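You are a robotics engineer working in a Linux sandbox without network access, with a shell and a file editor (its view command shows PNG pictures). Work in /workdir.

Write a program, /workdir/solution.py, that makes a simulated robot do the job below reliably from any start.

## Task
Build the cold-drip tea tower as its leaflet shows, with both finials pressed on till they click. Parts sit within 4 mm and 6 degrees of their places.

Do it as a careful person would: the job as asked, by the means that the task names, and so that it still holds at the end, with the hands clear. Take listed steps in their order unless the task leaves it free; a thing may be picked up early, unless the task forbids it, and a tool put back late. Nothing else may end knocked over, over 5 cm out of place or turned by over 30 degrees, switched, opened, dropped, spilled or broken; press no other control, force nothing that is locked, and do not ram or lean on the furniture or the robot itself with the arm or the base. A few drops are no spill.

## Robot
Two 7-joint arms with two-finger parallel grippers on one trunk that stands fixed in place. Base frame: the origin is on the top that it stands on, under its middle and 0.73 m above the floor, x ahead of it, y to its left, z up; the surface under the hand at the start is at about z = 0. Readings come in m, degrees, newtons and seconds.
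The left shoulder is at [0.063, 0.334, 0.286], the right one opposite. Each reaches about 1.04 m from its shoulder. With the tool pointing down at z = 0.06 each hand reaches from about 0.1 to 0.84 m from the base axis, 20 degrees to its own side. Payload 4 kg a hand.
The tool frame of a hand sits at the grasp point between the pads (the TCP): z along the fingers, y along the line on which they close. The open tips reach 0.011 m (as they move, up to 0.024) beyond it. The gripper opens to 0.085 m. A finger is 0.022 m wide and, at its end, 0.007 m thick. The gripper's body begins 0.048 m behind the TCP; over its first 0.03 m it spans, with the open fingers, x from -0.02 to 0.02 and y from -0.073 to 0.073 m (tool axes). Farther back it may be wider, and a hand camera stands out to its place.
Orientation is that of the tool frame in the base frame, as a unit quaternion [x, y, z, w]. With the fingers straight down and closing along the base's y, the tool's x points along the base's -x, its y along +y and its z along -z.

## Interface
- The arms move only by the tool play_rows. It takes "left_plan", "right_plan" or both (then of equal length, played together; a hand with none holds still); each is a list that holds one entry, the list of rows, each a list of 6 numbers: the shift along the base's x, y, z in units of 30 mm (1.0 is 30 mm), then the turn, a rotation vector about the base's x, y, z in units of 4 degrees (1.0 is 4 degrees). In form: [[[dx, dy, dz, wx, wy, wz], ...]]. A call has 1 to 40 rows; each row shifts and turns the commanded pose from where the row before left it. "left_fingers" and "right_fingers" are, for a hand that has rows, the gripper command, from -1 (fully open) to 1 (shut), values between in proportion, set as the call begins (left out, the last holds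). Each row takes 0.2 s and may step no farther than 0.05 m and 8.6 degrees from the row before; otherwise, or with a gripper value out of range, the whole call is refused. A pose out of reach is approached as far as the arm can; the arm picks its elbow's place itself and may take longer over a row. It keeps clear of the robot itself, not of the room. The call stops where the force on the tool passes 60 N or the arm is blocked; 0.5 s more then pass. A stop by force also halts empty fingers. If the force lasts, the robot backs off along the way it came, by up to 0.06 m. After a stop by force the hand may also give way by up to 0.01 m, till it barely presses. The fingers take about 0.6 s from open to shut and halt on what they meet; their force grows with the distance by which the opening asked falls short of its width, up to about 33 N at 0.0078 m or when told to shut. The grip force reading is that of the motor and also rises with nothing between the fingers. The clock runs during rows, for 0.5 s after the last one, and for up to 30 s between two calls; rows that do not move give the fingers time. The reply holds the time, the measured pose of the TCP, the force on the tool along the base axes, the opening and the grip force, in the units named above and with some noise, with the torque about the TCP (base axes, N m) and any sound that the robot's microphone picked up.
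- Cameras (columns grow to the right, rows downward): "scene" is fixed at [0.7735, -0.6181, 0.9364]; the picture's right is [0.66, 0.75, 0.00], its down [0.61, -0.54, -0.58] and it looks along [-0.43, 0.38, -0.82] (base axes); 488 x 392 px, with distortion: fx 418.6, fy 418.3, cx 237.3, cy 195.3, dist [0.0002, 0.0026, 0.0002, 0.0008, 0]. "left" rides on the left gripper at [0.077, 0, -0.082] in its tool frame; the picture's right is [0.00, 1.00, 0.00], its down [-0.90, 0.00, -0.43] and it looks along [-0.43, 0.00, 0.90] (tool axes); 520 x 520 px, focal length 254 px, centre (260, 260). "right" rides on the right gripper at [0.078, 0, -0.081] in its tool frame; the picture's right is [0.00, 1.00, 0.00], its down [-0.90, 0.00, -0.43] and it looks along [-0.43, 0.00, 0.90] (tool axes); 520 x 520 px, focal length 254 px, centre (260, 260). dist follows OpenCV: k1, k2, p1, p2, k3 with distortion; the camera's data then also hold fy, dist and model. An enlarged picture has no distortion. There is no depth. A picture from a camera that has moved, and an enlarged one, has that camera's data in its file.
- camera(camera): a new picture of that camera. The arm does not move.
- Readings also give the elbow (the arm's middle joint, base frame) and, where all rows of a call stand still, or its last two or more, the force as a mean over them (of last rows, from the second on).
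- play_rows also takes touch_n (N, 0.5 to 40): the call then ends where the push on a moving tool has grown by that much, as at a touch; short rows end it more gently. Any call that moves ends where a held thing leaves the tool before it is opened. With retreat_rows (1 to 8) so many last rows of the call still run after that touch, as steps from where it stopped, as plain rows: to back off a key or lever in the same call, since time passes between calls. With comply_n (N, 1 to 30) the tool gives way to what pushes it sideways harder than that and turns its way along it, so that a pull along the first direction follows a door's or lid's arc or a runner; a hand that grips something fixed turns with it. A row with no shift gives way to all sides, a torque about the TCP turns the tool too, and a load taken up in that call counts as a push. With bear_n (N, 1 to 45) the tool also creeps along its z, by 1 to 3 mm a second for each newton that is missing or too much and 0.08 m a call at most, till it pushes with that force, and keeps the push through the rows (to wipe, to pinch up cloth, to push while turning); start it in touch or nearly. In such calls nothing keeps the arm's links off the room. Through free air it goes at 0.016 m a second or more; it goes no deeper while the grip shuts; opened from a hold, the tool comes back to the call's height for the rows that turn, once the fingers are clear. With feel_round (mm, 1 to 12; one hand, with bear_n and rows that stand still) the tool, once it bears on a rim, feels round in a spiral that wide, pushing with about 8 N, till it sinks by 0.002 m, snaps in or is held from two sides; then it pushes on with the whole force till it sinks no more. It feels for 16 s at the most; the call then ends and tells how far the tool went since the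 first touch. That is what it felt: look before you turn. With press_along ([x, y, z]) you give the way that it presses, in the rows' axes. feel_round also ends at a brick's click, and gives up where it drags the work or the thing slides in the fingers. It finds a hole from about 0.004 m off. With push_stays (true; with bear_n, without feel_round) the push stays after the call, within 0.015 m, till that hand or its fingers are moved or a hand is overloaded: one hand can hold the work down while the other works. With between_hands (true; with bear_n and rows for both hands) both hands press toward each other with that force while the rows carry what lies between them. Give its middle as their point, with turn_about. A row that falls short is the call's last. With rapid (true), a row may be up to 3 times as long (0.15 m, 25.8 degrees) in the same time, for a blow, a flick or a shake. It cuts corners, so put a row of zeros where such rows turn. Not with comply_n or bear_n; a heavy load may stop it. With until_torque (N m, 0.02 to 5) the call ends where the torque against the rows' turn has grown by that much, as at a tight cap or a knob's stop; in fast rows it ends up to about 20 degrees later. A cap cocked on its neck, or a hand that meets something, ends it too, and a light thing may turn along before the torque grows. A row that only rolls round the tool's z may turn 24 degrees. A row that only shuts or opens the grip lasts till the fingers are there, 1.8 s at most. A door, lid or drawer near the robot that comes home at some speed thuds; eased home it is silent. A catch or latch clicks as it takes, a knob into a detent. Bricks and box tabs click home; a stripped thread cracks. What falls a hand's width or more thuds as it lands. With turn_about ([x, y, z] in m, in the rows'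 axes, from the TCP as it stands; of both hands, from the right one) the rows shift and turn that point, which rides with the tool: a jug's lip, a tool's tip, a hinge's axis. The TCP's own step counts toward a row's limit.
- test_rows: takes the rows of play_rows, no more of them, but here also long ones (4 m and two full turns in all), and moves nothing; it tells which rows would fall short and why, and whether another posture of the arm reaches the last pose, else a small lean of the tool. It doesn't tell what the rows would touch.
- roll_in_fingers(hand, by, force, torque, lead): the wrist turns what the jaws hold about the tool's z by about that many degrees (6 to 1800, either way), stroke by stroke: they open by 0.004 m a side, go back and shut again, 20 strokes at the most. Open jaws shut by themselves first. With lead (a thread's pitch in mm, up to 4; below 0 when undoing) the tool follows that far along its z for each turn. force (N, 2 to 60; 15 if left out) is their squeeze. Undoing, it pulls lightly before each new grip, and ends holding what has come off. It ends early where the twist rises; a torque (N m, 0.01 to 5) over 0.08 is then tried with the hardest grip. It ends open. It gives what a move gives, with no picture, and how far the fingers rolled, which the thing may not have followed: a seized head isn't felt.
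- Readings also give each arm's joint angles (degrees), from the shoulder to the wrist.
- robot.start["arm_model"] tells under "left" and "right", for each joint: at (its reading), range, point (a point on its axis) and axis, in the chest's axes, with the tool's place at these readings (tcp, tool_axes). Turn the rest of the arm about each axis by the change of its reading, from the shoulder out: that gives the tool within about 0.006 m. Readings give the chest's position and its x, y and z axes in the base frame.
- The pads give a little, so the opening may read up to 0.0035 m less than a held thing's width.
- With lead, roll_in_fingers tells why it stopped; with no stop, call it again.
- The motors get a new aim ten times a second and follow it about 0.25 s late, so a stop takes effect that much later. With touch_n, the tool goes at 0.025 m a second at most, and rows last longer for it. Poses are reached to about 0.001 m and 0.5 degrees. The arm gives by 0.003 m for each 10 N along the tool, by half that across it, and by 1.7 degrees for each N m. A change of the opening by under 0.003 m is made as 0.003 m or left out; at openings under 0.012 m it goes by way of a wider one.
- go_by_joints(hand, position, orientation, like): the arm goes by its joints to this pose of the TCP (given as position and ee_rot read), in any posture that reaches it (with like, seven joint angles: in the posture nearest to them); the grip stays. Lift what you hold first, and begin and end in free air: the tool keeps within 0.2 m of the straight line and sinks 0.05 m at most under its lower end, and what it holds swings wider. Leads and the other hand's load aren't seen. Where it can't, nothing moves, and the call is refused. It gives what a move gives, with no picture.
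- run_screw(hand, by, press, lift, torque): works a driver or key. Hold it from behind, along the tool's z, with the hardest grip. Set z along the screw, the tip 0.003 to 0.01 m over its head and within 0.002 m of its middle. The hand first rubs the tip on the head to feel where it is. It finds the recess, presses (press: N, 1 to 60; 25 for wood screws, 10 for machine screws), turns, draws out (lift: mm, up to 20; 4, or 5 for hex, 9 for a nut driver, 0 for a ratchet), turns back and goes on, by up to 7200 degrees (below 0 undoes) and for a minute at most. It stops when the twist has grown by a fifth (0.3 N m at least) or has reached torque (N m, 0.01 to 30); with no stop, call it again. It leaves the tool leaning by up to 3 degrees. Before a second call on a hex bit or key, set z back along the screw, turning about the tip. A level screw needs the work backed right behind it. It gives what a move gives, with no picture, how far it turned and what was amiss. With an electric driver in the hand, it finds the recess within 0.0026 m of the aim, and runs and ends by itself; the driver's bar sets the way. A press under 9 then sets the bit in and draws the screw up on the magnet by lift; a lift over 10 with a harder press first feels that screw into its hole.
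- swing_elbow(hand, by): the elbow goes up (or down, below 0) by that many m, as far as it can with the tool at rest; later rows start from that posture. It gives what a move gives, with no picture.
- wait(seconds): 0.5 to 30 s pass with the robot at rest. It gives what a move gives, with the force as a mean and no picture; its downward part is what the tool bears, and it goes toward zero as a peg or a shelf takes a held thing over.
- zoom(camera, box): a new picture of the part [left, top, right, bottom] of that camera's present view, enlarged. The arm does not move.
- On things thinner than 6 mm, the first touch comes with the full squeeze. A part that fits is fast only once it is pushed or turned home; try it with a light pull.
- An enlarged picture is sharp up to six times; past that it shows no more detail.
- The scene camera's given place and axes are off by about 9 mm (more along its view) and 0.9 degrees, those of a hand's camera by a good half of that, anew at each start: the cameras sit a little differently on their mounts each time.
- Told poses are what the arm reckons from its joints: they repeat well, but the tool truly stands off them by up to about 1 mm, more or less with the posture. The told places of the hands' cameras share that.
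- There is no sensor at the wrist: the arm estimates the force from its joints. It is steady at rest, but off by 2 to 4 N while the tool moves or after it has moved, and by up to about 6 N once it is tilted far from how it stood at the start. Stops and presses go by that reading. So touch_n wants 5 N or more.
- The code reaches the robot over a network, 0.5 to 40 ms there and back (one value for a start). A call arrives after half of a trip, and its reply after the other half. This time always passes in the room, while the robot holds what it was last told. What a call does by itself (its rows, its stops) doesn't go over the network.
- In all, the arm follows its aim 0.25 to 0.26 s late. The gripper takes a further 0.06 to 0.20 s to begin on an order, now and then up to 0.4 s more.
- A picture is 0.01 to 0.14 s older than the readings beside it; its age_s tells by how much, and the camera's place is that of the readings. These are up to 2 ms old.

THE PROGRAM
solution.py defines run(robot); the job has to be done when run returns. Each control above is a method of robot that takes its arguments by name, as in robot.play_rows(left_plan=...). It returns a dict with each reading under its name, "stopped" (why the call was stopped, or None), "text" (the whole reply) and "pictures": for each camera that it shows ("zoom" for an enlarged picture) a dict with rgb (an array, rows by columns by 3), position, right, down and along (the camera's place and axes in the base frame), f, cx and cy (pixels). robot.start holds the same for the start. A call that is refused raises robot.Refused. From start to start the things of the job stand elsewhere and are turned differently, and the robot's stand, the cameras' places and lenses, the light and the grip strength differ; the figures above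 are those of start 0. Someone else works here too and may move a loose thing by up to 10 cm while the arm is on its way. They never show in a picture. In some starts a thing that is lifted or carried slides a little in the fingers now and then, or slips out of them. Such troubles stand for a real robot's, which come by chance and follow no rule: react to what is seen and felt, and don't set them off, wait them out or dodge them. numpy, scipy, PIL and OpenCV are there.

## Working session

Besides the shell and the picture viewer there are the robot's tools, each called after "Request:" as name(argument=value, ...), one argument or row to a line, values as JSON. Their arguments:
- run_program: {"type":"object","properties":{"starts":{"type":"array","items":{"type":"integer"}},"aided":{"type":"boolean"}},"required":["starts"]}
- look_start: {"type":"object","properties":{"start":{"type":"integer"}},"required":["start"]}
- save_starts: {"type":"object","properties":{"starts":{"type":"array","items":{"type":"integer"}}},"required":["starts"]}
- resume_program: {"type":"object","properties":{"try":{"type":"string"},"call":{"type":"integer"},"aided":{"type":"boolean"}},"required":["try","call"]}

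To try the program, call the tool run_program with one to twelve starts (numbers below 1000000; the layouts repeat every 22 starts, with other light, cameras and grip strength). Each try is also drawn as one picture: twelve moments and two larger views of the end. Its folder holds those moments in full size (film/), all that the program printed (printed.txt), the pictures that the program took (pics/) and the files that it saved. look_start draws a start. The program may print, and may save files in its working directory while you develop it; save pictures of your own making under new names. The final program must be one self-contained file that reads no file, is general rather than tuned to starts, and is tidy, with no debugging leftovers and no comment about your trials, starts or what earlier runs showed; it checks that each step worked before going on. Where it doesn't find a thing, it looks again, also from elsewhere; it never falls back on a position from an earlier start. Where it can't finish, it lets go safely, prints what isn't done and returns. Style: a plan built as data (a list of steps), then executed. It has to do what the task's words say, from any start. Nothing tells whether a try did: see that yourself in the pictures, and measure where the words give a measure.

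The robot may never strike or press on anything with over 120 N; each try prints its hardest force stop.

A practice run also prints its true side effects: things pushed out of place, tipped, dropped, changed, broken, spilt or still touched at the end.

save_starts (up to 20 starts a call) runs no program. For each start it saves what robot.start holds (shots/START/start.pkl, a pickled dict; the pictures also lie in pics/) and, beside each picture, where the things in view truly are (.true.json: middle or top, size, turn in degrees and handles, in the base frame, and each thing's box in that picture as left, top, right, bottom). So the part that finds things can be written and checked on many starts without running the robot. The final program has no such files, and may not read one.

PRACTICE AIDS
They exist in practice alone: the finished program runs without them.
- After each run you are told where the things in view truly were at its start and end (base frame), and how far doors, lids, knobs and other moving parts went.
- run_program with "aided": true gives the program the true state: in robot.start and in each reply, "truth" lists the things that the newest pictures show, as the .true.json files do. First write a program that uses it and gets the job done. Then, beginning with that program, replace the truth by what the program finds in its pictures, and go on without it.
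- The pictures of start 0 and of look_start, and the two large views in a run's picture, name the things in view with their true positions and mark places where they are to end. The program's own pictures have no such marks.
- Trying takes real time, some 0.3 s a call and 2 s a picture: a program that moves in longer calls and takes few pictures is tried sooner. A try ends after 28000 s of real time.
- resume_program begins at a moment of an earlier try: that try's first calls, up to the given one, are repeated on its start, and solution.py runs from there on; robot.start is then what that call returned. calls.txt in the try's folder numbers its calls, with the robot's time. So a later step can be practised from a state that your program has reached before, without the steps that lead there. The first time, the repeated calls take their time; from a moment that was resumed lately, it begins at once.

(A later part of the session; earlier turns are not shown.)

```bash
cd /workdir/dev; cat src/40_bench* src/50_view*
```

```text
# ---------------------------------------------------------------- the bench and what stands on it

TABLE_DEPTH = 800
LOOSE_HEIGHT = 130                # nothing loose stands taller than this


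def carpet(height):
    """A block over the whole table."""
    return Block(frame_at([0, 0, height - 500]), (3000, 3000, 500))


@dataclass
class Bench:
    """What is known of the table and of the things on it."""
    arms: list
    edge: np.ndarray = None       # on the table's front edge, x along it, y away from the wall
    leaflet: Thing = None
    base: Thing = None
    holders: list = field(default_factory=list)
    loose: list = field(default_factory=list)
    built: dict = field(default_factory=dict)
    used_spots: list = field(default_factory=list)
    mistaken: list = field(default_factory=list)      # parts that were missed in their places during this step

    def fixtures(self):
        """The blocks of what stands fast on the table."""
        blocks = MAST + [block for arm in self.arms for block in arm.pedestal]
        if self.leaflet:
            length, width, _ = LEAFLET.slab
            blocks.append(box(self.leaflet.frame, [0, 0, -14], (length + 6, width + 8, 20)))
            blocks.append(box(frame_at(self.leaflet.foot, self.leaflet.heading), [90, 0, -10], (35, width, 130)))
        return blocks

    def bounds(self):
        """The blocks of the wall and of the stretch of the table that holds other people's things."""
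        if self.edge is None:
            return []
        return [box(self.edge, [0, -TABLE_DEPTH - 215, 500], (2000, 200, 1000)),
                box(self.edge, [-1000, -430, 40], (840, 250, 40))]

    def on_table(self, points, margin=0):
        """Whether each point is over the stretch of the table that belongs to the job."""
        along, out, _ = np.moveaxis(within(self.edge, points), -1, 0)
        return (np.abs(along - 340) < 480 - margin) & (np.abs(out + TABLE_DEPTH / 2) < TABLE_DEPTH / 2 - margin)

    def tower(self):
        return [self.base, *self.built.values()]

    def things(self):
        return [thing for thing in [*self.tower(), *self.holders, *self.loose] if thing]

    def forget_setbacks(self):
        for record in [self.mistaken] + [arm.barred for arm in self.arms]:
            record.clear()

    def other(self, arm):
        return next(a for a in self.arms if a is not arm)

    def park_pose(self, arm):
        """Where an idle arm waits: the left one beside the table, the right one over the leaflet."""
        along = 0 if self.edge is None else heading_of(self.edge[:3, 0])
        return arm.from_polar([380, along + (65 if arm.name == "left" else 14), 430, 0, 0])

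    def obstacles(self, arm, without=None, parked=True):
        """All that an arm has to keep clear of, but for the table top."""
        other = self.other(arm)
        return (self.fixtures() + self.bounds() + other.blocks(self.park_pose(other) if parked else other.pose)
                + [block for thing in self.things() if thing is not without for block in thing.blocks()])

    def supports(self, step):
        """The parts that take the part of a step, by the x of their places."""
        if step.on is BASE:
            return {0: self.base}
        return {done.x: thing for done, thing in self.built.items() if done.kind is step.on and step.x in (0, done.x)}

    def seat(self, step):
        """Where the part of a step has to go, as the parts under it stand."""
        supports = self.supports(step)
        feet = np.array([thing.foot + self.base.frame[:3, 0] * (step.x - x) for x, thing in supports.items()])
        heading = self.base.heading
        if len(supports) == 2:
            heading = heading_of(supports[PEG_X].foot - supports[-PEG_X].foot)
        return frame_at([*feet.mean(0)[:2], self.base.foot[2] + step.z], heading)


# ---------------------------------------------------------------- choosing grasps and paths

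HIGHEST = 520                     # that a hand travels
TILTS = (0, -15, 15, -30, 30, -42)
STEEP_TILTS = (22, 38, 44, -50, -58)
# Grasps for a part in a corner: the tilt, and how far from the middle of the pads it is pinched.
EDGE_PINCHES = ((0, -6), (0, 6), (10, -6), (-10, 6), (20, -3), (-20, 3))


def ready_opening(kind):
    """How far the fingers open to reach round a part and to let go of it."""
    return min(FULL_OPENING, kind.width + 18)


def slide_room(kind):
    """How far an upright part can slide down before it leaves the fingers."""
    return kind.height - kind.grip_low


def lift_height(thing):
    """How far over its grasp the hand is clear of a part, and the part of its holder."""
    if thing.lying:
        return 50
    return max(slide_room(thing.kind) + 22, 60)


def resting(thing):
    """The frame in which a part that is let go comes to rest: the nearest of its stances."""
    lean, z = min(thing.kind.stances, key=lambda stance: abs(stance[0] - thing.lean) + abs(stance[1] - thing.foot[2]))
    return frame_at([*thing.foot[:2], z], heading_of(thing.axis) if lean else thing.heading, lean)


def grasps(thing, cornered):
    """The hand poses that take hold of a part, and costs for how far they are from its plainest grasp."""
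    kind, tip = thing.kind, finger_tip(thing.kind.width)
    turns = (0, 180) if kind.slab or thing.lying else range(0, 360, 15)
    if kind is FINIAL and thing.lying:          # it can also be gripped askew, or by its ends
        turns = range(0, 360, 10) if cornered else (*turns, -20, 20, 160, 200, 90, 270)
    pinches = [(tilt, np.clip(tilt / 7.5, -4, 4)) for tilt in (TILTS if thing.upright else TILTS + STEEP_TILTS)]
    lower_down = (0, 26, 52) if thing.lying and kind in COLUMNS else (0,)
    poses, costs = [], []
    for turn, (tilt, aside), down in itertools.product(turns, EDGE_PINCHES if cornered else pinches, lower_down):
        cosine, sine = np.cos(np.radians(tilt)), np.sin(np.radians(tilt))
        side_drop, askew = 11 * abs(sine) - aside * sine, abs(level(thing.heading + turn + 90) @ thing.axis)
        if thing.upright:
            depth = 6
            point = thing.foot + thing.axis * (kind.grip_low + depth * cosine + side_drop)
            costs.append((tilt / 20) ** 2 + 10 * askew)
        else:
            point = thing.foot + thing.axis * (kind.pinched_at(askew > 0.4) - down)
            depth = min((min(point[2], kind.width / 2) - (4 if thing.tumbled else 2) - side_drop) / cosine, 15)
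            costs.append((tilt / 50) ** 2 + askew + down / 10 + 4 * (0.4 < askew < 0.9))
        poses.append(pose_with([aside, 0, tip - depth], point, thing.heading + turn, tilt))
    return np.array(poses), np.array(costs)


def upright_tilt(grip):
    """The hand's tilt at which a part, held so, stands upright."""
    return np.degrees(np.arctan2(-grip[0, 2], -grip[2, 2]))


def placements(kind, grip, seat):
    """The hand poses that put a part, held so, upright on a seat."""
    headings = heading_of(seat[:3, 0]) + np.arange(0, 360, 180 if kind.slab else 15)
    return np.array([pose_with(grip[:3, 3], seat[:3, 3], heading, upright_tilt(grip)) for heading in headings])


def awkwardness(arm, poses, opening, rise, blocks):
    """A cost for working at each pose and up to a height over it; infinite where that can't be done."""
    column = np.stack([raised(poses, height) for height in np.linspace(0, rise, 4)], 1)
    room, hand = arm.joint_room(column).min(1), hand_spheres(opening)
    for barred in arm.barred:
        apart = np.column_stack([(poses - barred)[:, :2], wrap(poses - barred)[:, 3:]])
        room[(np.abs(apart) < (25, 25, 20, 8)).all(1)] = 0
    cost = np.full(len(poses), np.inf)
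    able = np.flatnonzero(room > 0)
    if len(able):
        spread = column[able].reshape(-1, 5)
        gap = np.minimum(hand_gap(spread, hand, blocks), arm.link_gap(spread, blocks)).reshape(len(able), -1).min(1)
        gap = np.minimum(gap, hand_gap(poses[able], hand, [carpet(0)]) + 8)
        _, lift, _, _, bend, twist = arm.posture(poses[able])[0].T
        cost[able] = np.where(gap < 2.5, np.inf, 20 / np.clip(gap, 2.5, 30) + 8 / (np.minimum(room[able], 30) + 2)
                              + (twist / 130) ** 2 + (np.minimum(lift - 10, 0) / 20) ** 2
                              + (np.minimum(bend - 50, 0) / 15) ** 2)
    return cost


def placement_costs(bench, arm, thing, grip, seat):
    poses = placements(thing.kind, grip, seat)
    if abs(poses[0, 4]) > 92:
        return poses, np.full(len(poses), np.inf)
    rise = max(thing.kind.plunge + 35, lift_height(Thing(thing.kind, seat)) - 10)
    costs = awkwardness(arm, poses, ready_opening(thing.kind), rise, bench.obstacles(arm, thing))
    return poses, costs + (poses[:, 4] / 60) ** 2


def holds(bench, thing, cornered=False):
    """The holds (cost, arm, grasp) that can be taken on a part, the best first."""
    found, (poses, oddness) = [], grasps(thing, cornered)
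    for arm in bench.arms:
        costs = awkwardness(arm, poses, ready_opening(thing.kind), lift_height(thing), bench.obstacles(arm, thing))
        found += [(cost, arm, pose) for cost, pose in zip(costs + oddness, poses) if np.isfinite(cost)]
    return sorted(found, key=lambda hold: hold[0])


def turning_holds(bench, thing, lean):
    """The holds (cost, arm, grasp, the hand's tilt) by which a part can be put on the table with this lean."""
    found = []
    for cost, arm, grasp in holds(bench, thing) or holds(bench, thing, cornered=True):
        grip, as_it_is = grip_of(grasp, thing), abs(thing.lean - lean) < 10
        tilt = grasp[4] if as_it_is else min(wrap(upright_tilt(grip) + np.array([lean, -lean])), key=abs)
        if abs(tilt) < 68 and (as_it_is or abs(grip[1, 2]) < 0.05):
            found.append((cost + (tilt / 40) ** 2, arm, grasp, tilt))
    return sorted(found, key=lambda hold: hold[0])


def best_way(bench, things, seat):
    """The best way (cost, thing, arm, grasp) to take one of these parts and put it on a seat, or None."""
    found, onward = [], {}
    for thing in things:
        for cost, arm, grasp in holds(bench, thing) if thing.grips_true else []:
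            grip = grip_of(grasp, thing)
            key = thing, arm, round(upright_tilt(grip)), round(np.linalg.norm(grip[:3, 3]) / 10)
            if key not in onward:
                onward[key] = placement_costs(bench, arm, thing, grip, seat)[1].min()
            if np.isfinite(onward[key]):
                found.append((cost + onward[key], thing, arm, grasp))
    return min(found, key=lambda way: way[0], default=None)


def free_spots(bench, thing, few, used):
    """The few best spots (cost, point) to put a part down on: roomy ones, near, and away from those already used."""
    cells = GRID[::10, ::10]
    spots = np.vstack([thing.middle * [1, 1, 0], cells[bench.on_table(cells, 70) & (cells[..., 0] > 60)]])
    blocks = bench.fixtures() + bench.bounds() + [block for other in bench.things() if other is not thing
                                                  for block in other.blocks()]
    room = np.min([block.distance(spots + UP * 20) for block in blocks], axis=0) - thing.kind.radius
    costs = np.maximum(100 - room, 0) / 40 + np.linalg.norm(spots - thing.middle, axis=1) / 150
    costs += 4 * sum(np.linalg.norm(spots - spot, axis=1) < 70 for spot in used)
    return [(costs[i], spots[i]) for i in np.argsort(costs) if room[i] > 25][:few]


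def shifts(bench, thing, stance, few):
    """Ways (cost, arm, grasp, hand pose) to put a part on one of a few spots in a stance; the best first."""
    found, spots = {}, free_spots(bench, thing, few, bench.used_spots if stance[0] else [])
    height = Thing(thing.kind, frame_at(UP * stance[1], 0, stance[0])).middle[2]
    places = list(itertools.product(range(len(spots)), range(0, 360, 30)))
    for cost, arm, grasp, tilt in turning_holds(bench, thing, stance[0])[:5] if spots else []:
        held = Thing(thing.kind, grip_of(grasp, thing))
        turned = -heading_of(tool_axes(np.array([0, 0, 0, 0, tilt])) @ held.axis) if stance[0] else 0
        poses = np.array([pose_with(held.middle, spots[i][1] + UP * height, turn + turned, tilt) for i, turn in places])
        costs = cost + awkwardness(arm, poses, ready_opening(thing.kind), 60, bench.obstacles(arm, thing))
        for (i, turn), total, pose in zip(places, costs, poses):
            outcome = i, turn if stance[0] else 0
            if total + spots[i][0] < found.get(outcome, [np.inf])[0]:
                found[outcome] = total + spots[i][0], arm, grasp, pose
    return sorted(found.values(), key=lambda way: way[0])


def way_back(bench, arm):
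    """The pose that puts a held part back in its place off the tower, or else likewise on a free spot."""
    held, thing = Thing(arm.held.kind, arm.grip), Thing(arm.held.kind, tool_frame(arm.source) @ arm.grip)
    spots, height = free_spots(bench, thing, 12, [thing.middle * [1, 1, 0]]), np.ptp(thing.points[:, 2]) / 2
    places = list(itertools.product(spots, range(0, 360, 30)))
    poses = np.array([arm.source] + [pose_with(held.middle, spot + UP * height, turn, arm.source[4])
                                     for (_, spot), turn in places])
    costs = awkwardness(arm, poses, ready_opening(thing.kind), 60, bench.obstacles(arm))
    off_tower = np.linalg.norm((thing.middle - bench.base.foot)[:2]) > PEG_X + 8
    return poses[np.argmin(costs + ([-20 if off_tower else np.inf] + [cost for (cost, _), _ in places]))]


def best_shift(bench, thing, seat, last=False):
    """The best way (cost, thing, arm, grasp, hand pose) to put a part down so that it can be seated, or None.

    A part is stood up; if that is hard where it lies, it is first laid down another way, unless this is the last go.
    """
    start = thing.frame

    def followed_up(ways):
        for cost, arm, grasp, pose in ways:
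            thing.frame = resting(Thing(thing.kind, tool_frame(pose) @ grip_of(grasp, thing)))
            onward = best_way(bench, [thing], seat) or thing.lying and best_shift(bench, thing, seat, True)
            thing.frame = start
            if onward:
                yield cost + onward[0], thing, arm, grasp, pose

    found = []
    for stance in sorted(thing.kind.stances):
        lays = 0 < stance[0] < 180 and not (last or thing.upright or any(way[0] < 15 for way in found))
        if stance == (0, 0) or lays:
            ways = shifts(bench, thing, stance, 2 if last else 30)
            found += itertools.islice(followed_up(ways[:80]), 1 if last else 8)
    return min(found, key=lambda way: way[0], default=None)


def vantage(bench, arm, point, turn, tilt, distance, clear_of):
    """A pose, over a height and as near as can be to the wished one, from which the camera sees a point."""
    wishes = np.array(list(itertools.product(range(-100, 101, 25), range(-30, 31, 15), (0, 50, 100))))
    bearing = heading_of(point - arm.shoulder)
    poses = np.array([pose_with([60, 0, distance + back - 82], point, bearing + a, b) for a, b, back in wishes])
    costs = awkwardness(arm, poses, arm.opening, 0, bench.obstacles(arm) + [carpet(clear_of)])
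< truncated lines 288-443 >
...0)):
            lines += [(a, b), (a + UP * height, b + UP * height), (a, a + UP * height)]
    tiers = [(*low, *high, 0) for low, high in itertools.pairwise(kind.profile) if high[1] > low[1]]
    for r0, z0, r1, z1, x in tiers + [(r, kind.slab[2], r, top, x) for r, top, x in kind.pegs]:
        out = eye - [x, 0, z0]
        cosine = (r0 + (r1 - r0) * out[2] / (z1 - z0)) / max(np.hypot(*out[:2]), 1e-6)
        if abs(cosine) < 0.95:
            for side in level(heading_of(out) + np.degrees(np.arccos(cosine)) * np.array([-1, 1])):
                lines.append((side * r0 + [x, 0, z0], side * r1 + [x, 0, z1]))
    points, directions = dotted(lines, spacing)
    bends = {bend: (before, after) for before, bend, after in zip(*(kind.profile[i:] for i in range(3)))}
    for ring in dict.fromkeys([*kind.rings, *bends]):
        count = max(16, round(2 * np.pi * ring[0] / spacing))
        rim, out, shown = circle(*ring, count=count), circle(1, 0, count=count), np.full(count, True)
        if ring not in kind.rings:      # a bend shows only where the surface turns from the eye
            slopes = np.diff([bends[ring][0], ring, bends[ring][1]], axis=0)
            shown = np.prod([((out * dz - UP * dr) * (eye - rim)).sum(1) for dr, dz in slopes], axis=0) < 0
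        points += list(rim[shown])
        directions += list(np.cross(UP, out[shown]))
    return np.array(points), np.array(directions)


def visible_outline(thing, eye, blocks):
    """The points and directions of a thing's outline that neither it nor the blocks hide."""
    points, directions = outline(thing.kind, within(thing.frame, eye))
    points, directions = placed(thing.frame, points), directions @ thing.frame[:3, :3].T
    hidden = points[:, 2] < -1
    for block in thing.blocks(min) if thing.kind.tint != "glass" else []:
        hidden |= block.hides(eye, points, -0.1)
    for block in blocks:
        hidden |= block.hides(eye, points, 0.6)
    return points[~hidden], directions[~hidden]


@dataclass
class Edges:
    """For points on an outline: the edges that a picture shows across it."""
    points: np.ndarray
    across: np.ndarray        # square to the outline and to the line of sight
    pixel: np.ndarray         # the size of a pixel at the point
    offsets: np.ndarray       # how far across the strongest few edges lie
    strengths: np.ndarray     # from 0 for grain to 1 for a plain edge

    @staticmethod
    def joined(parts):
        return Edges(*(np.concatenate(column) for column in zip(*(vars(part).values() for part in parts))))

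    def lever(self, pivot):
        """How far each point moves across for a shift and for a turn about the pivot."""
        return np.hstack([self.across, np.radians(np.cross(self.points - pivot, self.across))])

    def match(self, moved, tolerance):
        """How well each edge meets its point, once the points have moved across by so much."""
        width = np.hypot(tolerance, 0.6 * self.pixel)[:, None]
        return self.strengths * np.exp(-0.5 * ((self.offsets - moved[..., None]) / width) ** 2)


def find_edges(view, thing, blocks, reach):
    """Look for edges across as much of a thing's outline as shows."""
    hand = view.fingers + view.load * (thing is not view.arm.held)
    return edges_across(view, *visible_outline(thing, view.eye, blocks + hand), reach)


def pad_edges(view, reach):
    """Look for the edges of the open fingers' pads."""
    lines = [placed(view.tool, np.multiply(line, [1, side, 1])) for line in PAD_LINES for side in (-1, 1)]
    if edges := edges_across(view, *map(np.array, dotted(lines, 1.5)), reach):
        edges.strengths *= PAD_WEIGHT
    return edges


def edges_across(view, points, directions, reach, few=4):
    """The edges across an outline, up to a distance; None if too little of it is in the picture."""
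    shown = view.shows(view.project(points), 3)
    if shown.sum() < 8:
        return None
    points, directions = points[shown], directions[shown]
    across = unit(np.cross(directions, points - view.eye))
    pixel = within(view.frame, points)[:, 2] / view.focal
    step = 0.6 * np.median(pixel)
    blur = max(1.7, min(reach / 12, 0.8) / step)
    side = int(reach / step + 2 * blur + 2)
    line = points[:, None] + across[:, None] * (step * np.arange(-side, side + 1))[:, None]
    lines = [line + directions[:, None] * along * max(step, 0.25) for along in (-3, -1.5, 0, 1.5, 3)]
    colours = view.colours(np.vstack(lines)).reshape(len(lines), *line.shape).mean(0)
    slope = np.linalg.norm(gaussian_filter1d(colours, blur, axis=1, order=1, mode="nearest"), axis=2)
    left, middle, right = slope[:, :-2], slope[:, 1:-1], slope[:, 2:]
    places = np.arange(1 - side, side) + (left - right) / np.minimum(2 * (left + right - 2 * middle), -1e-9)
    grain = (0.4 + 0.008 * colours.mean(2)[:, 1:-1]) / blur * 1.5
    rival = maximum_filter1d(middle, 2 * int(3.5 * blur) + 1, axis=1) + 1e-6
    strengths = (middle > left) * (middle >= right) * middle ** 2 / (middle ** 2 + grain ** 2) * np.sqrt(middle / rival)
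    best = np.argsort(-strengths, axis=1)[:, :few]
    return Edges(points, across, pixel, np.take_along_axis(np.clip(places, -side, side), best, 1) * step,
                 np.take_along_axis(strengths, best, 1))


def best_guess(edges, lever, tolerance):
    """Of many changes within their spreads, the one that brings the most points onto edges."""
    count = lever.shape[1]
    guesses = qmc.Halton(count, seed=0).random(min(30 * 5 ** count, 2500)) * 2 - 1
    some = np.linspace(0, len(lever) - 1, min(len(lever), 300)).astype(int)
    fewer = Edges(*(column[some] for column in vars(edges).values()))
    return guesses[fewer.match(guesses @ lever[some].T, tolerance).max(2).sum(1).argmax()]


def settle(edges, lever, change, tolerances):
    """The change, in units of its own spread, that draws the points onto the edges nearest to them."""
    rows = np.arange(len(lever))
    for tolerance in tolerances:
        match = edges.match(lever @ change, tolerance)
        best = match.argmax(1)
        weights = match[rows, best] / (0.5 ** 2 + edges.pixel ** 2)
        change = np.linalg.solve((lever.T * weights) @ lever + np.eye(len(change)),
                                 (lever.T * weights) @ edges.offsets[rows, best])
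    return change


def moved(frame, pivot, change):
    """The frame after a shift and a turn about the pivot, both along the base's axes."""
    return frame_at(pivot) @ nudged(np.eye(4), change) @ frame_at(-pivot) @ frame


def fit(views, things, freedoms, blocks):
    """Move things as one till their outlines meet the edges in the views; how well they then do, from 0 to 1.

    Each row of freedoms is a shift and a turn by which the things may be off.
    """
    freedoms, kind = np.array(freedoms, float), things[0].kind
    shifts, turns = np.linalg.norm(freedoms.reshape(-1, 2, 3), axis=2).T
    size = (shifts + np.radians(turns) * max(kind.radius, kind.height / 2)).max()
    for reach in (size + 1, min(size, 3), 1.5):
        found = [find_edges(view, thing, blocks + solid_blocks(t for t in things if t is not thing), reach)
                 for thing in things for view in views]
        if not any(found):
            return 0.0
        edges, pivot = Edges.joined(filter(None, found)), things[0].middle
        lever = edges.lever(pivot) @ freedoms.T
        tolerance = max(reach / 7, 0.3)
        change = best_guess(edges, lever, tolerance) if reach > size else np.zeros(len(freedoms))
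        change = settle(edges, lever, change, np.geomspace(tolerance, max(tolerance / 2, 0.25), 6))
        for thing in things:
            thing.frame = moved(thing.frame, pivot, change @ freedoms)
    return edges.match(lever @ change, 0.4).max(1).sum() / (len(lever) + 5)


def sliding(reach, turn=0):
    """The freedoms of a thing that stays on its level."""
    return [[reach, 0, 0, 0, 0, 0], [0, reach, 0, 0, 0, 0]] + [[0, 0, 0, 0, 0, turn]] * bool(turn)


def fit_best(views, thing, tries, blocks):
    """Fit a thing from several starts (frame, freedoms, handicap) and keep the best; how well that fits."""
    results = []
    for thing.frame, freedoms, handicap in tries:
        quality = fit(views, [thing], freedoms, blocks)
        results.append((quality - handicap, quality, thing.frame))
    _, quality, thing.frame = max(results, key=lambda result: result[0])
    return quality


def end_for_end(frame, length):
    return nudged(frame, np.array([0, 0, length, 0, 180, 0]))


def tumbling(thing, reach):
    """The freedoms of a part that may also be higher or lower and lean any way."""
    turn = 42 * reach / max(thing.kind.radius, thing.kind.height / 2)
    axes = thing.frame[:3, :3 if thing.kind.slab else 2].T
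    return sliding(reach) + [[0, 0, reach * 0.6, 0, 0, 0]] + [[0, 0, 0, *axis * turn] for axis in axes]


def fit_tumbled(views, thing, reach, blocks):
    """Fit a rod that may be at any height and have any lean; with a long reach, also farther along or end for end."""
    if reach >= 8:
        ways = [thing.frame, end_for_end(thing.frame, thing.kind.height)]
        fit_best(views, thing, [(way @ frame_at(UP * shift), tumbling(thing, reach), 0.05 * bool(shift))
                                for way in ways if way[2, 2] > -0.3 for shift in (-14, 0, 14)], blocks)
    quality = fit(views, [thing], tumbling(thing, min(reach, 4)), blocks)
    if thing.lying:
        thing.frame = aimed(thing.foot - UP * min(thing.points[:, 2].min(), 0), thing.axis)
    return quality


def fit_resting(views, thing, reach, blocks, others=()):
    """Fit a part that rests in one of its stances, from its frame and from these other ones."""
    kind, frames = thing.kind, [thing.frame, *others]
    if reach >= 8 and thing.lying:
        frames.append(moved(thing.frame, thing.middle, np.array([0, 0, 0, 0, 0, 180])))
    upright, lying = sliding(reach, reach * 0.7 * bool(kind.slab)), sliding(reach, min(70 * reach / kind.height, 16))
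    tries = [(frame, upright if abs(frame[2, 2]) > 0.9 else lying, 0.08 * (frame[2, 2] < -0.9)) for frame in frames]
    return fit_best(views, thing, tries, blocks)


def fit_loose(views, thing, reach, blocks):
    """Fit a part on the table or a holder; a fallen column has its peg at the end where the views show brass."""
    fitter = fit_tumbled if thing.kind in RODS and thing.tumbled else fit_resting
    quality = fitter(views, thing, reach, blocks)
    if not (views and reach >= 8 and thing.kind in COLUMNS and abs(thing.axis[2]) < 0.3):
        return quality
    body = thing.kind.profile[1][1]
    peg = np.array([circle(2.5, body + z, count=6) for z in range(4, 14, 2)])

    def yellowness(frame):
        logs = np.log([view.colours(placed(frame, peg)) + 4 for view in views])
        return np.mean(logs[..., 1] - logs[..., 2])

    thing.frame = max(thing.frame, end_for_end(thing.frame, body), key=yellowness)
    return fitter(views, thing, 4, blocks)


def fit_any_way(views, thing, reach, blocks):
    """Fit a small part in all its stances and headings, and again round the best place."""
    for spread in (reach, reach / 2):
        ways = [stood(thing.kind, stance, thing.middle, thing.heading + turn)
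                for stance in thing.kind.stances for turn in range(0, 360, 30 if stance[0] % 180 else 360)]
        quality = fit_resting(views, thing, spread, blocks, ways)
    return quality


def fit_held(view, arm):
    """Fit the part in the fingers: it is as it was gripped, unless a slide or a swing explains the view better.

    Returns whether it plainly shows; a finial, which turns easily between the pads, also has to be straight.
    """
    thing, across = arm.held, view.tool[:3, 1]
    thing.frame = view.tool @ arm.grip
    pads = placed(view.tool, UP * (finger_tip(thing.kind.width) - 8))
    still, slide = [*0.5 * across, 0, 0, 0], [0, 0, 5, 0, 0, 0]
    swing = [*np.cross(np.radians(8 * across), thing.middle - pads), *8 * across]
    tries = [(thing.frame, [still], 0)]
    for drop in range(-8, min(slide_room(thing.kind), 34), 8):
        slid = frame_at(-UP * drop) @ thing.frame
        tries += [(slid, [still, slide], 0.03 + 0.002 * abs(drop)), (slid, [still, slide, swing], 0.2)]
    quality = fit_best([view], thing, tries, [])
    arm.grip = np.linalg.inv(view.tool) @ thing.frame
    return quality > 0.66 and thing.lean < 7 if thing.kind is FINIAL else quality > thing.kind.plain


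def shown_share(view, thing, blocks):
    """The share of a thing's outline that the view shows."""
    points = visible_outline(thing, view.eye, blocks + view.fingers + view.load)[0]
    return view.shows(view.project(points), 3).sum() / max(len(visible_outline(thing, view.eye, [])[0]), 1)


def match_readings(arm, views):
    """Work out the lever and the fixed shift by which the camera's told place differs from the tool's."""
    rows = np.vstack([np.hstack([view.reading[:3, :3], np.eye(3)]) for view in views] + [0.1 * np.eye(6)[3:]])
    gaps = np.concatenate([(view.told - view.reading)[:3, 3] for view in views] + [np.zeros(3)])
    arm.camera[:3, 3], shift = np.split(np.linalg.lstsq(rows, gaps, rcond=None)[0], 2)
    arm.datum = frame_at(-shift)


def calibrate(arm, views, thing, blocks):
    """Work out how the arm's camera truly sits, from views of the open fingers and of one thing.

    Returns how well the worse of the two then meets the edges, from 0 to 1.
    """
    spread, freedoms = np.diag([16, 16, 20, 0.5, 0.5, 0.5]), np.array(sliding(15, 3))

    def lever(view, edges, loose):
        own = -edges.lever(view.eye) @ np.kron(np.eye(2), view.frame[:3, :3]) @ spread
        return np.hstack([own, edges.lever(thing.middle) @ freedoms.T * loose])

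    def gathered(reach, pad_reach):
        found = [(view, pad_edges(view, pad_reach), 0) for view in views if pad_reach]
        found += [(view, find_edges(view, thing, blocks, reach), 1) for view in views if reach]
        found = [each for each in found if each[1]]
        return Edges.joined(edges for _, edges, _ in found), np.vstack([lever(*each) for each in found])

    def guess_shift(reach):
        edges, levers = gathered(0, reach)
        shift = best_guess(edges, levers[:, :3] * reach / 22, reach / 10) * reach / 22
        arm.mount = nudged(arm.mount, np.append(shift, [0, 0, 0]) @ spread)

    def draw_in(reaches, pad_reach):
        for reach in reaches:
            change = settle(*gathered(reach, pad_reach), np.zeros(9), np.geomspace(reach / 2, reach / 6, 10))
            arm.mount = nudged(arm.mount, change[:6] @ spread)
            thing.frame = moved(thing.frame, thing.middle, change[6:] @ freedoms)

    guess_shift(22)
    fit(views, [thing], freedoms, blocks)
    draw_in((14, 9, 6, 4), 0)
    guess_shift(5)
    draw_in((6, 4, 3, 2), 2)
    pads = gathered(0, 2)[0]
    pad_quality = pads.match(np.zeros(len(pads.points)), 0.4).max(1).mean() / PAD_WEIGHT
    return min(fit(views, [thing], sliding(1), blocks), pad_quality)
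```

```bash
cd /workdir/dev; cat src/55_find*
```

```text
# ---------------------------------------------------------------- finding things by their colour

# Brightness, red against green and green against blue, as logarithms against the table's, and their spreads.
SHADES = [
    ("table", (0, 0, 0), (0.15, 0.03, 0.045)),
    ("table", (-0.3, 0.05, 0.05), (0.2, 0.035, 0.05)),
    ("beech", (0.2, -0.06, -0.06), (0.08, 0.02, 0.03)),
    ("glass", (-0.14, -0.13, -0.13), (0.14, 0.06, 0.055)),
    ("slate", (-0.47, -0.2, -0.32), (0.18, 0.035, 0.04)),
    ("walnut", (-0.48, 0.17, 0.02), (0.24, 0.06, 0.12)),
    ("walnut", (-0.2, 0.04, -0.18), (0.16, 0.06, 0.08)),
    ("brass", (-0.2, 0.06, 0.55), (0.45, 0.15, 0.25)),
    ("leaves", (-0.92, -0.23, -0.13), (0.2, 0.06, 0.08)),
    ("paper", (0.35, -0.19, -0.3), (0.25, 0.04, 0.05)),
    ("paper", (0.1, -0.17, -0.27), (0.3, 0.05, 0.06)),
    ("other", (-0.8, -0.1, -0.15), (0.6, 0.25, 0.25)),
]
TINTS = sorted({tint for tint, _, _ in SHADES})
# The tints that speak for each look; a glint on glass is as white as paper.
LOOKS = {tint: {tint} for tint in TINTS} | {"glass": {"glass", "paper"}, "not wood": {*TINTS} - {"table", "beech"}}
VOTES = np.array([[tint in tints for tints in LOOKS.values()] for tint in TINTS], float)
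CELL, LAYER = 4, 8
GRID = np.mgrid[-240:900:CELL, -760:520:CELL, :1][..., 0].transpose(1, 2, 0).astype(float)


def tint_shares(view, blocks):
    """For each pixel the share, in percent, that each tint has in it; all zero where one of the blocks shows."""
    logs = np.log(cv2.GaussianBlur(view.rgb.astype(np.float32), None, 0.7) + 4)
    shades = np.dstack([logs.mean(2), logs[..., 0] - logs[..., 1], logs[..., 1] - logs[..., 2]])
    wooden = (np.abs(shades - [5.2, 0.3, 0.4]) < [0.85, 0.2, 0.2]).all(2)
    shares = np.zeros((*wooden.shape, len(TINTS)), np.float32)
    if wooden.any():
        shades -= np.median(shades[wooden], axis=0)
        for tint, mean, spread in SHADES:
            odds = np.exp(-0.5 * (((shades - mean) / spread) ** 2).sum(2)) / np.prod(spread) ** 0.7
            shares[..., TINTS.index(tint)] += odds + 1e-3 * (tint == "other")
        shares /= shares.sum(2, keepdims=True)
    pixels = (np.mgrid[:104, :104].T + 0.5) * len(wooden) / 104
    rays = unit(np.dstack([pixels - view.centre, np.full((104, 104), view.focal)])) @ view.frame[:3, :3].T
    far = view.eye + rays * view.eye[2] / np.maximum(-rays[..., 2:], 0.1)
    hidden = np.any([block.hides(view.eye, far, 3) for block in view.fingers + view.load + blocks], axis=0)
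    shares[cv2.resize(hidden.astype(np.uint8), wooden.shape, interpolation=cv2.INTER_NEAREST) > 0] = 0
    return np.round(100 * shares).astype(np.uint8)


def probes(kind, lying, stress=2):
    """Points in a part, with weights that sum to 1, and points just beside it, with weights that sum to -1.

    The weights grow with a power of the part's radius there.
    """
    if kind.slab:
        spread = np.array(list(itertools.product(np.linspace(-1, 1, 8), np.linspace(-1, 1, 8))))
        rim = spread[np.abs(spread).max(1) == 1]
        flat = np.vstack([spread * np.subtract(kind.slab[:2], 5), rim * np.add(kind.slab[:2], 8)])
        weights = np.append(np.full(len(spread), 1 / len(spread)), np.full(len(rim), -1 / len(rim)))
        return np.column_stack([flat, np.full(len(flat), kind.slab[2])]), weights
    heights = np.linspace(2 if lying or kind.tint == "glass" else max(kind.grip_low - 8, 2), kind.height - 2, 8)
    radii = np.interp(heights, *np.transpose(kind.profile)[::-1])
    weights = radii ** stress / (radii ** stress).sum()
    rings = [*zip(0.6 * radii, heights, weights), *zip(radii + 8, heights, -weights * (1 - 0.3 * lying))]
    rings += [(3, -7, -0.15), (3, kind.height + 7, -0.15)] * lying
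    return np.vstack([circle(r, z, count=8) for r, z, _ in rings]), np.repeat([ring[2] / 8 for ring in rings], 8)


class Survey:
    """What several views together show of the room over the table, besides some blocks that are known."""

    def __init__(self, views, blocks, screens=None):
        self.views, self.screens = views, blocks if screens is None else screens
        self.shares = [tint_shares(view, blocks) for view in views]
        self.layers = {}

    def layer(self, tint, z):
        """Over GRID, how much the views speak for a tint at a height: from -0.3 to 0.7, and 0 where unseen."""
        z = LAYER * round(z / LAYER)
        if z not in self.layers:
            total = np.zeros((*GRID.shape[:2], len(TINTS)), np.float32)
            for view, shares in zip(self.views, self.shares):
                pixels = view.project(GRID + UP * z)
                shown = view.shows(pixels)
                columns, rows = np.round(pixels[shown]).astype(int).T
                total[shown] += shares[rows, columns]
            seen = total.sum(2, keepdims=True)
            votes = total @ VOTES
            self.layers[z] = np.round(100 * (votes - 0.3 * seen) / (seen + 100)).astype(np.int8)
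        return self.layers[z][..., list(LOOKS).index(tint)] * np.float32(0.01)

    def table_edge(self):
        """The frame of the table's front edge, where the wood ends to the robot's left or ahead."""
        wood = (self.layer("table", 0) + self.layer("beech", 0)).ravel()
        seen = wood != 0
        drops = []
        for heading in range(10, 120):
            strips = np.clip(GRID.reshape(-1, 3)[seen] @ level(heading) // CELL, 0, 160).astype(int)
            summed = np.cumsum(np.bincount(strips, wood[seen] + 0.1, 161))
            drops += [(2 * summed[i] - summed[i - 10] - summed[i + 10], heading, i + 1) for i in range(60, 150)]
        _, heading, strip = max(drops)
        return frame_at(level(heading) * strip * CELL, heading - 90)

    def candidates(self, kind, stance, allowed, few):
        """The few best places (score, thing) for a part that rests so, among the allowed cells of GRID."""
        lying = stance[0] % 180 != 0
        points, weights = probes(kind, lying)
        tint = "not wood" if lying and kind.tint in ("glass", "leaves") else kind.tint
        span = 360 if lying else 180 if kind.slab else 1
        frames = [stood(kind, stance, np.zeros(3), heading)
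                  for heading in np.arange(0, span, np.clip(450 / max(kind.radius, kind.height / 2), 3, 15))]
        best, which, found = np.zeros(GRID.shape[:2]), np.zeros(GRID.shape[:2], int), []
        for index, frame in enumerate(frames):
            score = sum(weight * np.roll(self.layer(tint, point[2]), -np.rint(point[:2] / CELL).astype(int), (0, 1))
                        for weight, point in zip(weights.tolist(), placed(frame, points)))
            better = allowed & (score > best)
            best[better], which[better] = score[better], index
        while len(found) < few and best.max() > 0.08:
            cell = np.unravel_index(best.argmax(), best.shape)
            thing = Thing(kind, frame_at(GRID[cell]) @ frames[which[cell]])
            found.append((best[cell], thing))
            best[np.linalg.norm(GRID - GRID[cell], axis=2) < max(30, 1.5 * min(kind.slab[:2] or [kind.radius]))] = 0
        return found

    def tumbled(self, thing):
        """Near a rod, the place and attitude (score, thing) for which the tints speak most."""
        kind, chance = thing.kind, np.random.default_rng(0)
        (points, weights), grip = probes(kind, True, 1), UP * kind.grip_lying
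        tint = "not wood" if kind is NEEDLE else kind.tint
        volume = np.dstack([self.layer(tint, z) for z in range(0, LOOSE_HEIGHT, LAYER)])
        pivots, turns = np.tile(placed(thing.frame, grip), (1500, 1)), Rotation.identity(1500)
        for shift, turn in zip(np.geomspace(20, 1, 7), np.geomspace(90, 1.5, 7)):
            pivots = pivots + chance.normal(0, shift, pivots.shape)
            turns = Rotation.from_rotvec(chance.normal(0, turn, pivots.shape), degrees=True) * turns
            spread = pivots[:, None] + (points - grip) @ turns.as_matrix().transpose(0, 2, 1)
            scores = weights @ map_coordinates(volume, ((spread - GRID[0, 0]) / [CELL, CELL, LAYER]).T, order=1)
            best = np.argsort(-scores)[:50].repeat(30)
            pivots, turns = pivots[best], turns[best]
        return scores.max(), Thing(kind, aimed(pivots[0], turns[0].apply(UP)) @ frame_at(-grip))

    def sharpest(self, point, few=7):
        """The few views that show a point the largest."""
        views = [view for view in self.views if view.shows(view.project(point), 10)
                 and not any(block.hides(view.eye, point) for block in view.fingers + self.screens)]
        return sorted(views, key=lambda view: np.linalg.norm(view.eye - point))[:few]

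    def places(self, kind, few, allowed, any_way):
        """Likely places (score, thing) for a part, in its usual stance or in any way that it may have fallen."""
        places = [place for stance in kind.stances[:None if any_way else 1]
                  for place in self.candidates(kind, stance, allowed, few)]
        if any_way and kind in RODS:
            places += [self.tumbled(thing) for _, thing in sorted(places, key=lambda place: -place[0])[:few]]
        return [place for place in places if place[0] > 0.15]

    def find(self, kinds, allowed, known, any_way, mistaken):
        """As many parts of these kinds as the views plainly show in the allowed cells, apart from the known things.

        A place counts for less each time that it has already proved mistaken.
        """
        rated, kinds, found = [], list(kinds), []
        for kind in dict.fromkeys(kinds):
            for score, thing in self.places(kind, kinds.count(kind) + 3, allowed, any_way):
                reach = np.clip(0.6 * kind.radius, 8, 16)
                quality = fit_loose(self.sharpest(thing.middle), thing, reach, self.screens)
                quality -= 0.1 * sum(old.kind is kind and thing.apart(old) < 10 for old in mistaken)
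                if quality > 0.3:
                    rated.append((quality + score / 4 - 0.08 * thing.tumbled, thing))
        for _, thing in sorted(rated, key=lambda pair: -pair[0]):
            if thing.kind in kinds and not any(overlap(thing, other) for other in known + found):
                kinds.remove(thing.kind)
                found.append(thing)
        return found


def overlap(a, b):
    """Whether two things would have to share their room; rods may lean on one another, or stand in the rack."""
    def inside(thing, other):
        points = np.linspace(thing.foot, thing.top, 9)
        if not {a.kind, b.kind} <= RODS | {RACK}:
            points = np.vstack([points, thing.points])
        return (np.min([block.distance(points) for block in other.blocks()], axis=0) < -3).sum()

    for part, holder in ((a, b), (b, a)):
        if holder.kind is REST:
            return False
        if holder.kind is RACK and part.kind in RODS:
            return inside(part, holder) > 2 * (part.foot[2] > 3)
    return inside(a, b) + inside(b, a) > 0
```

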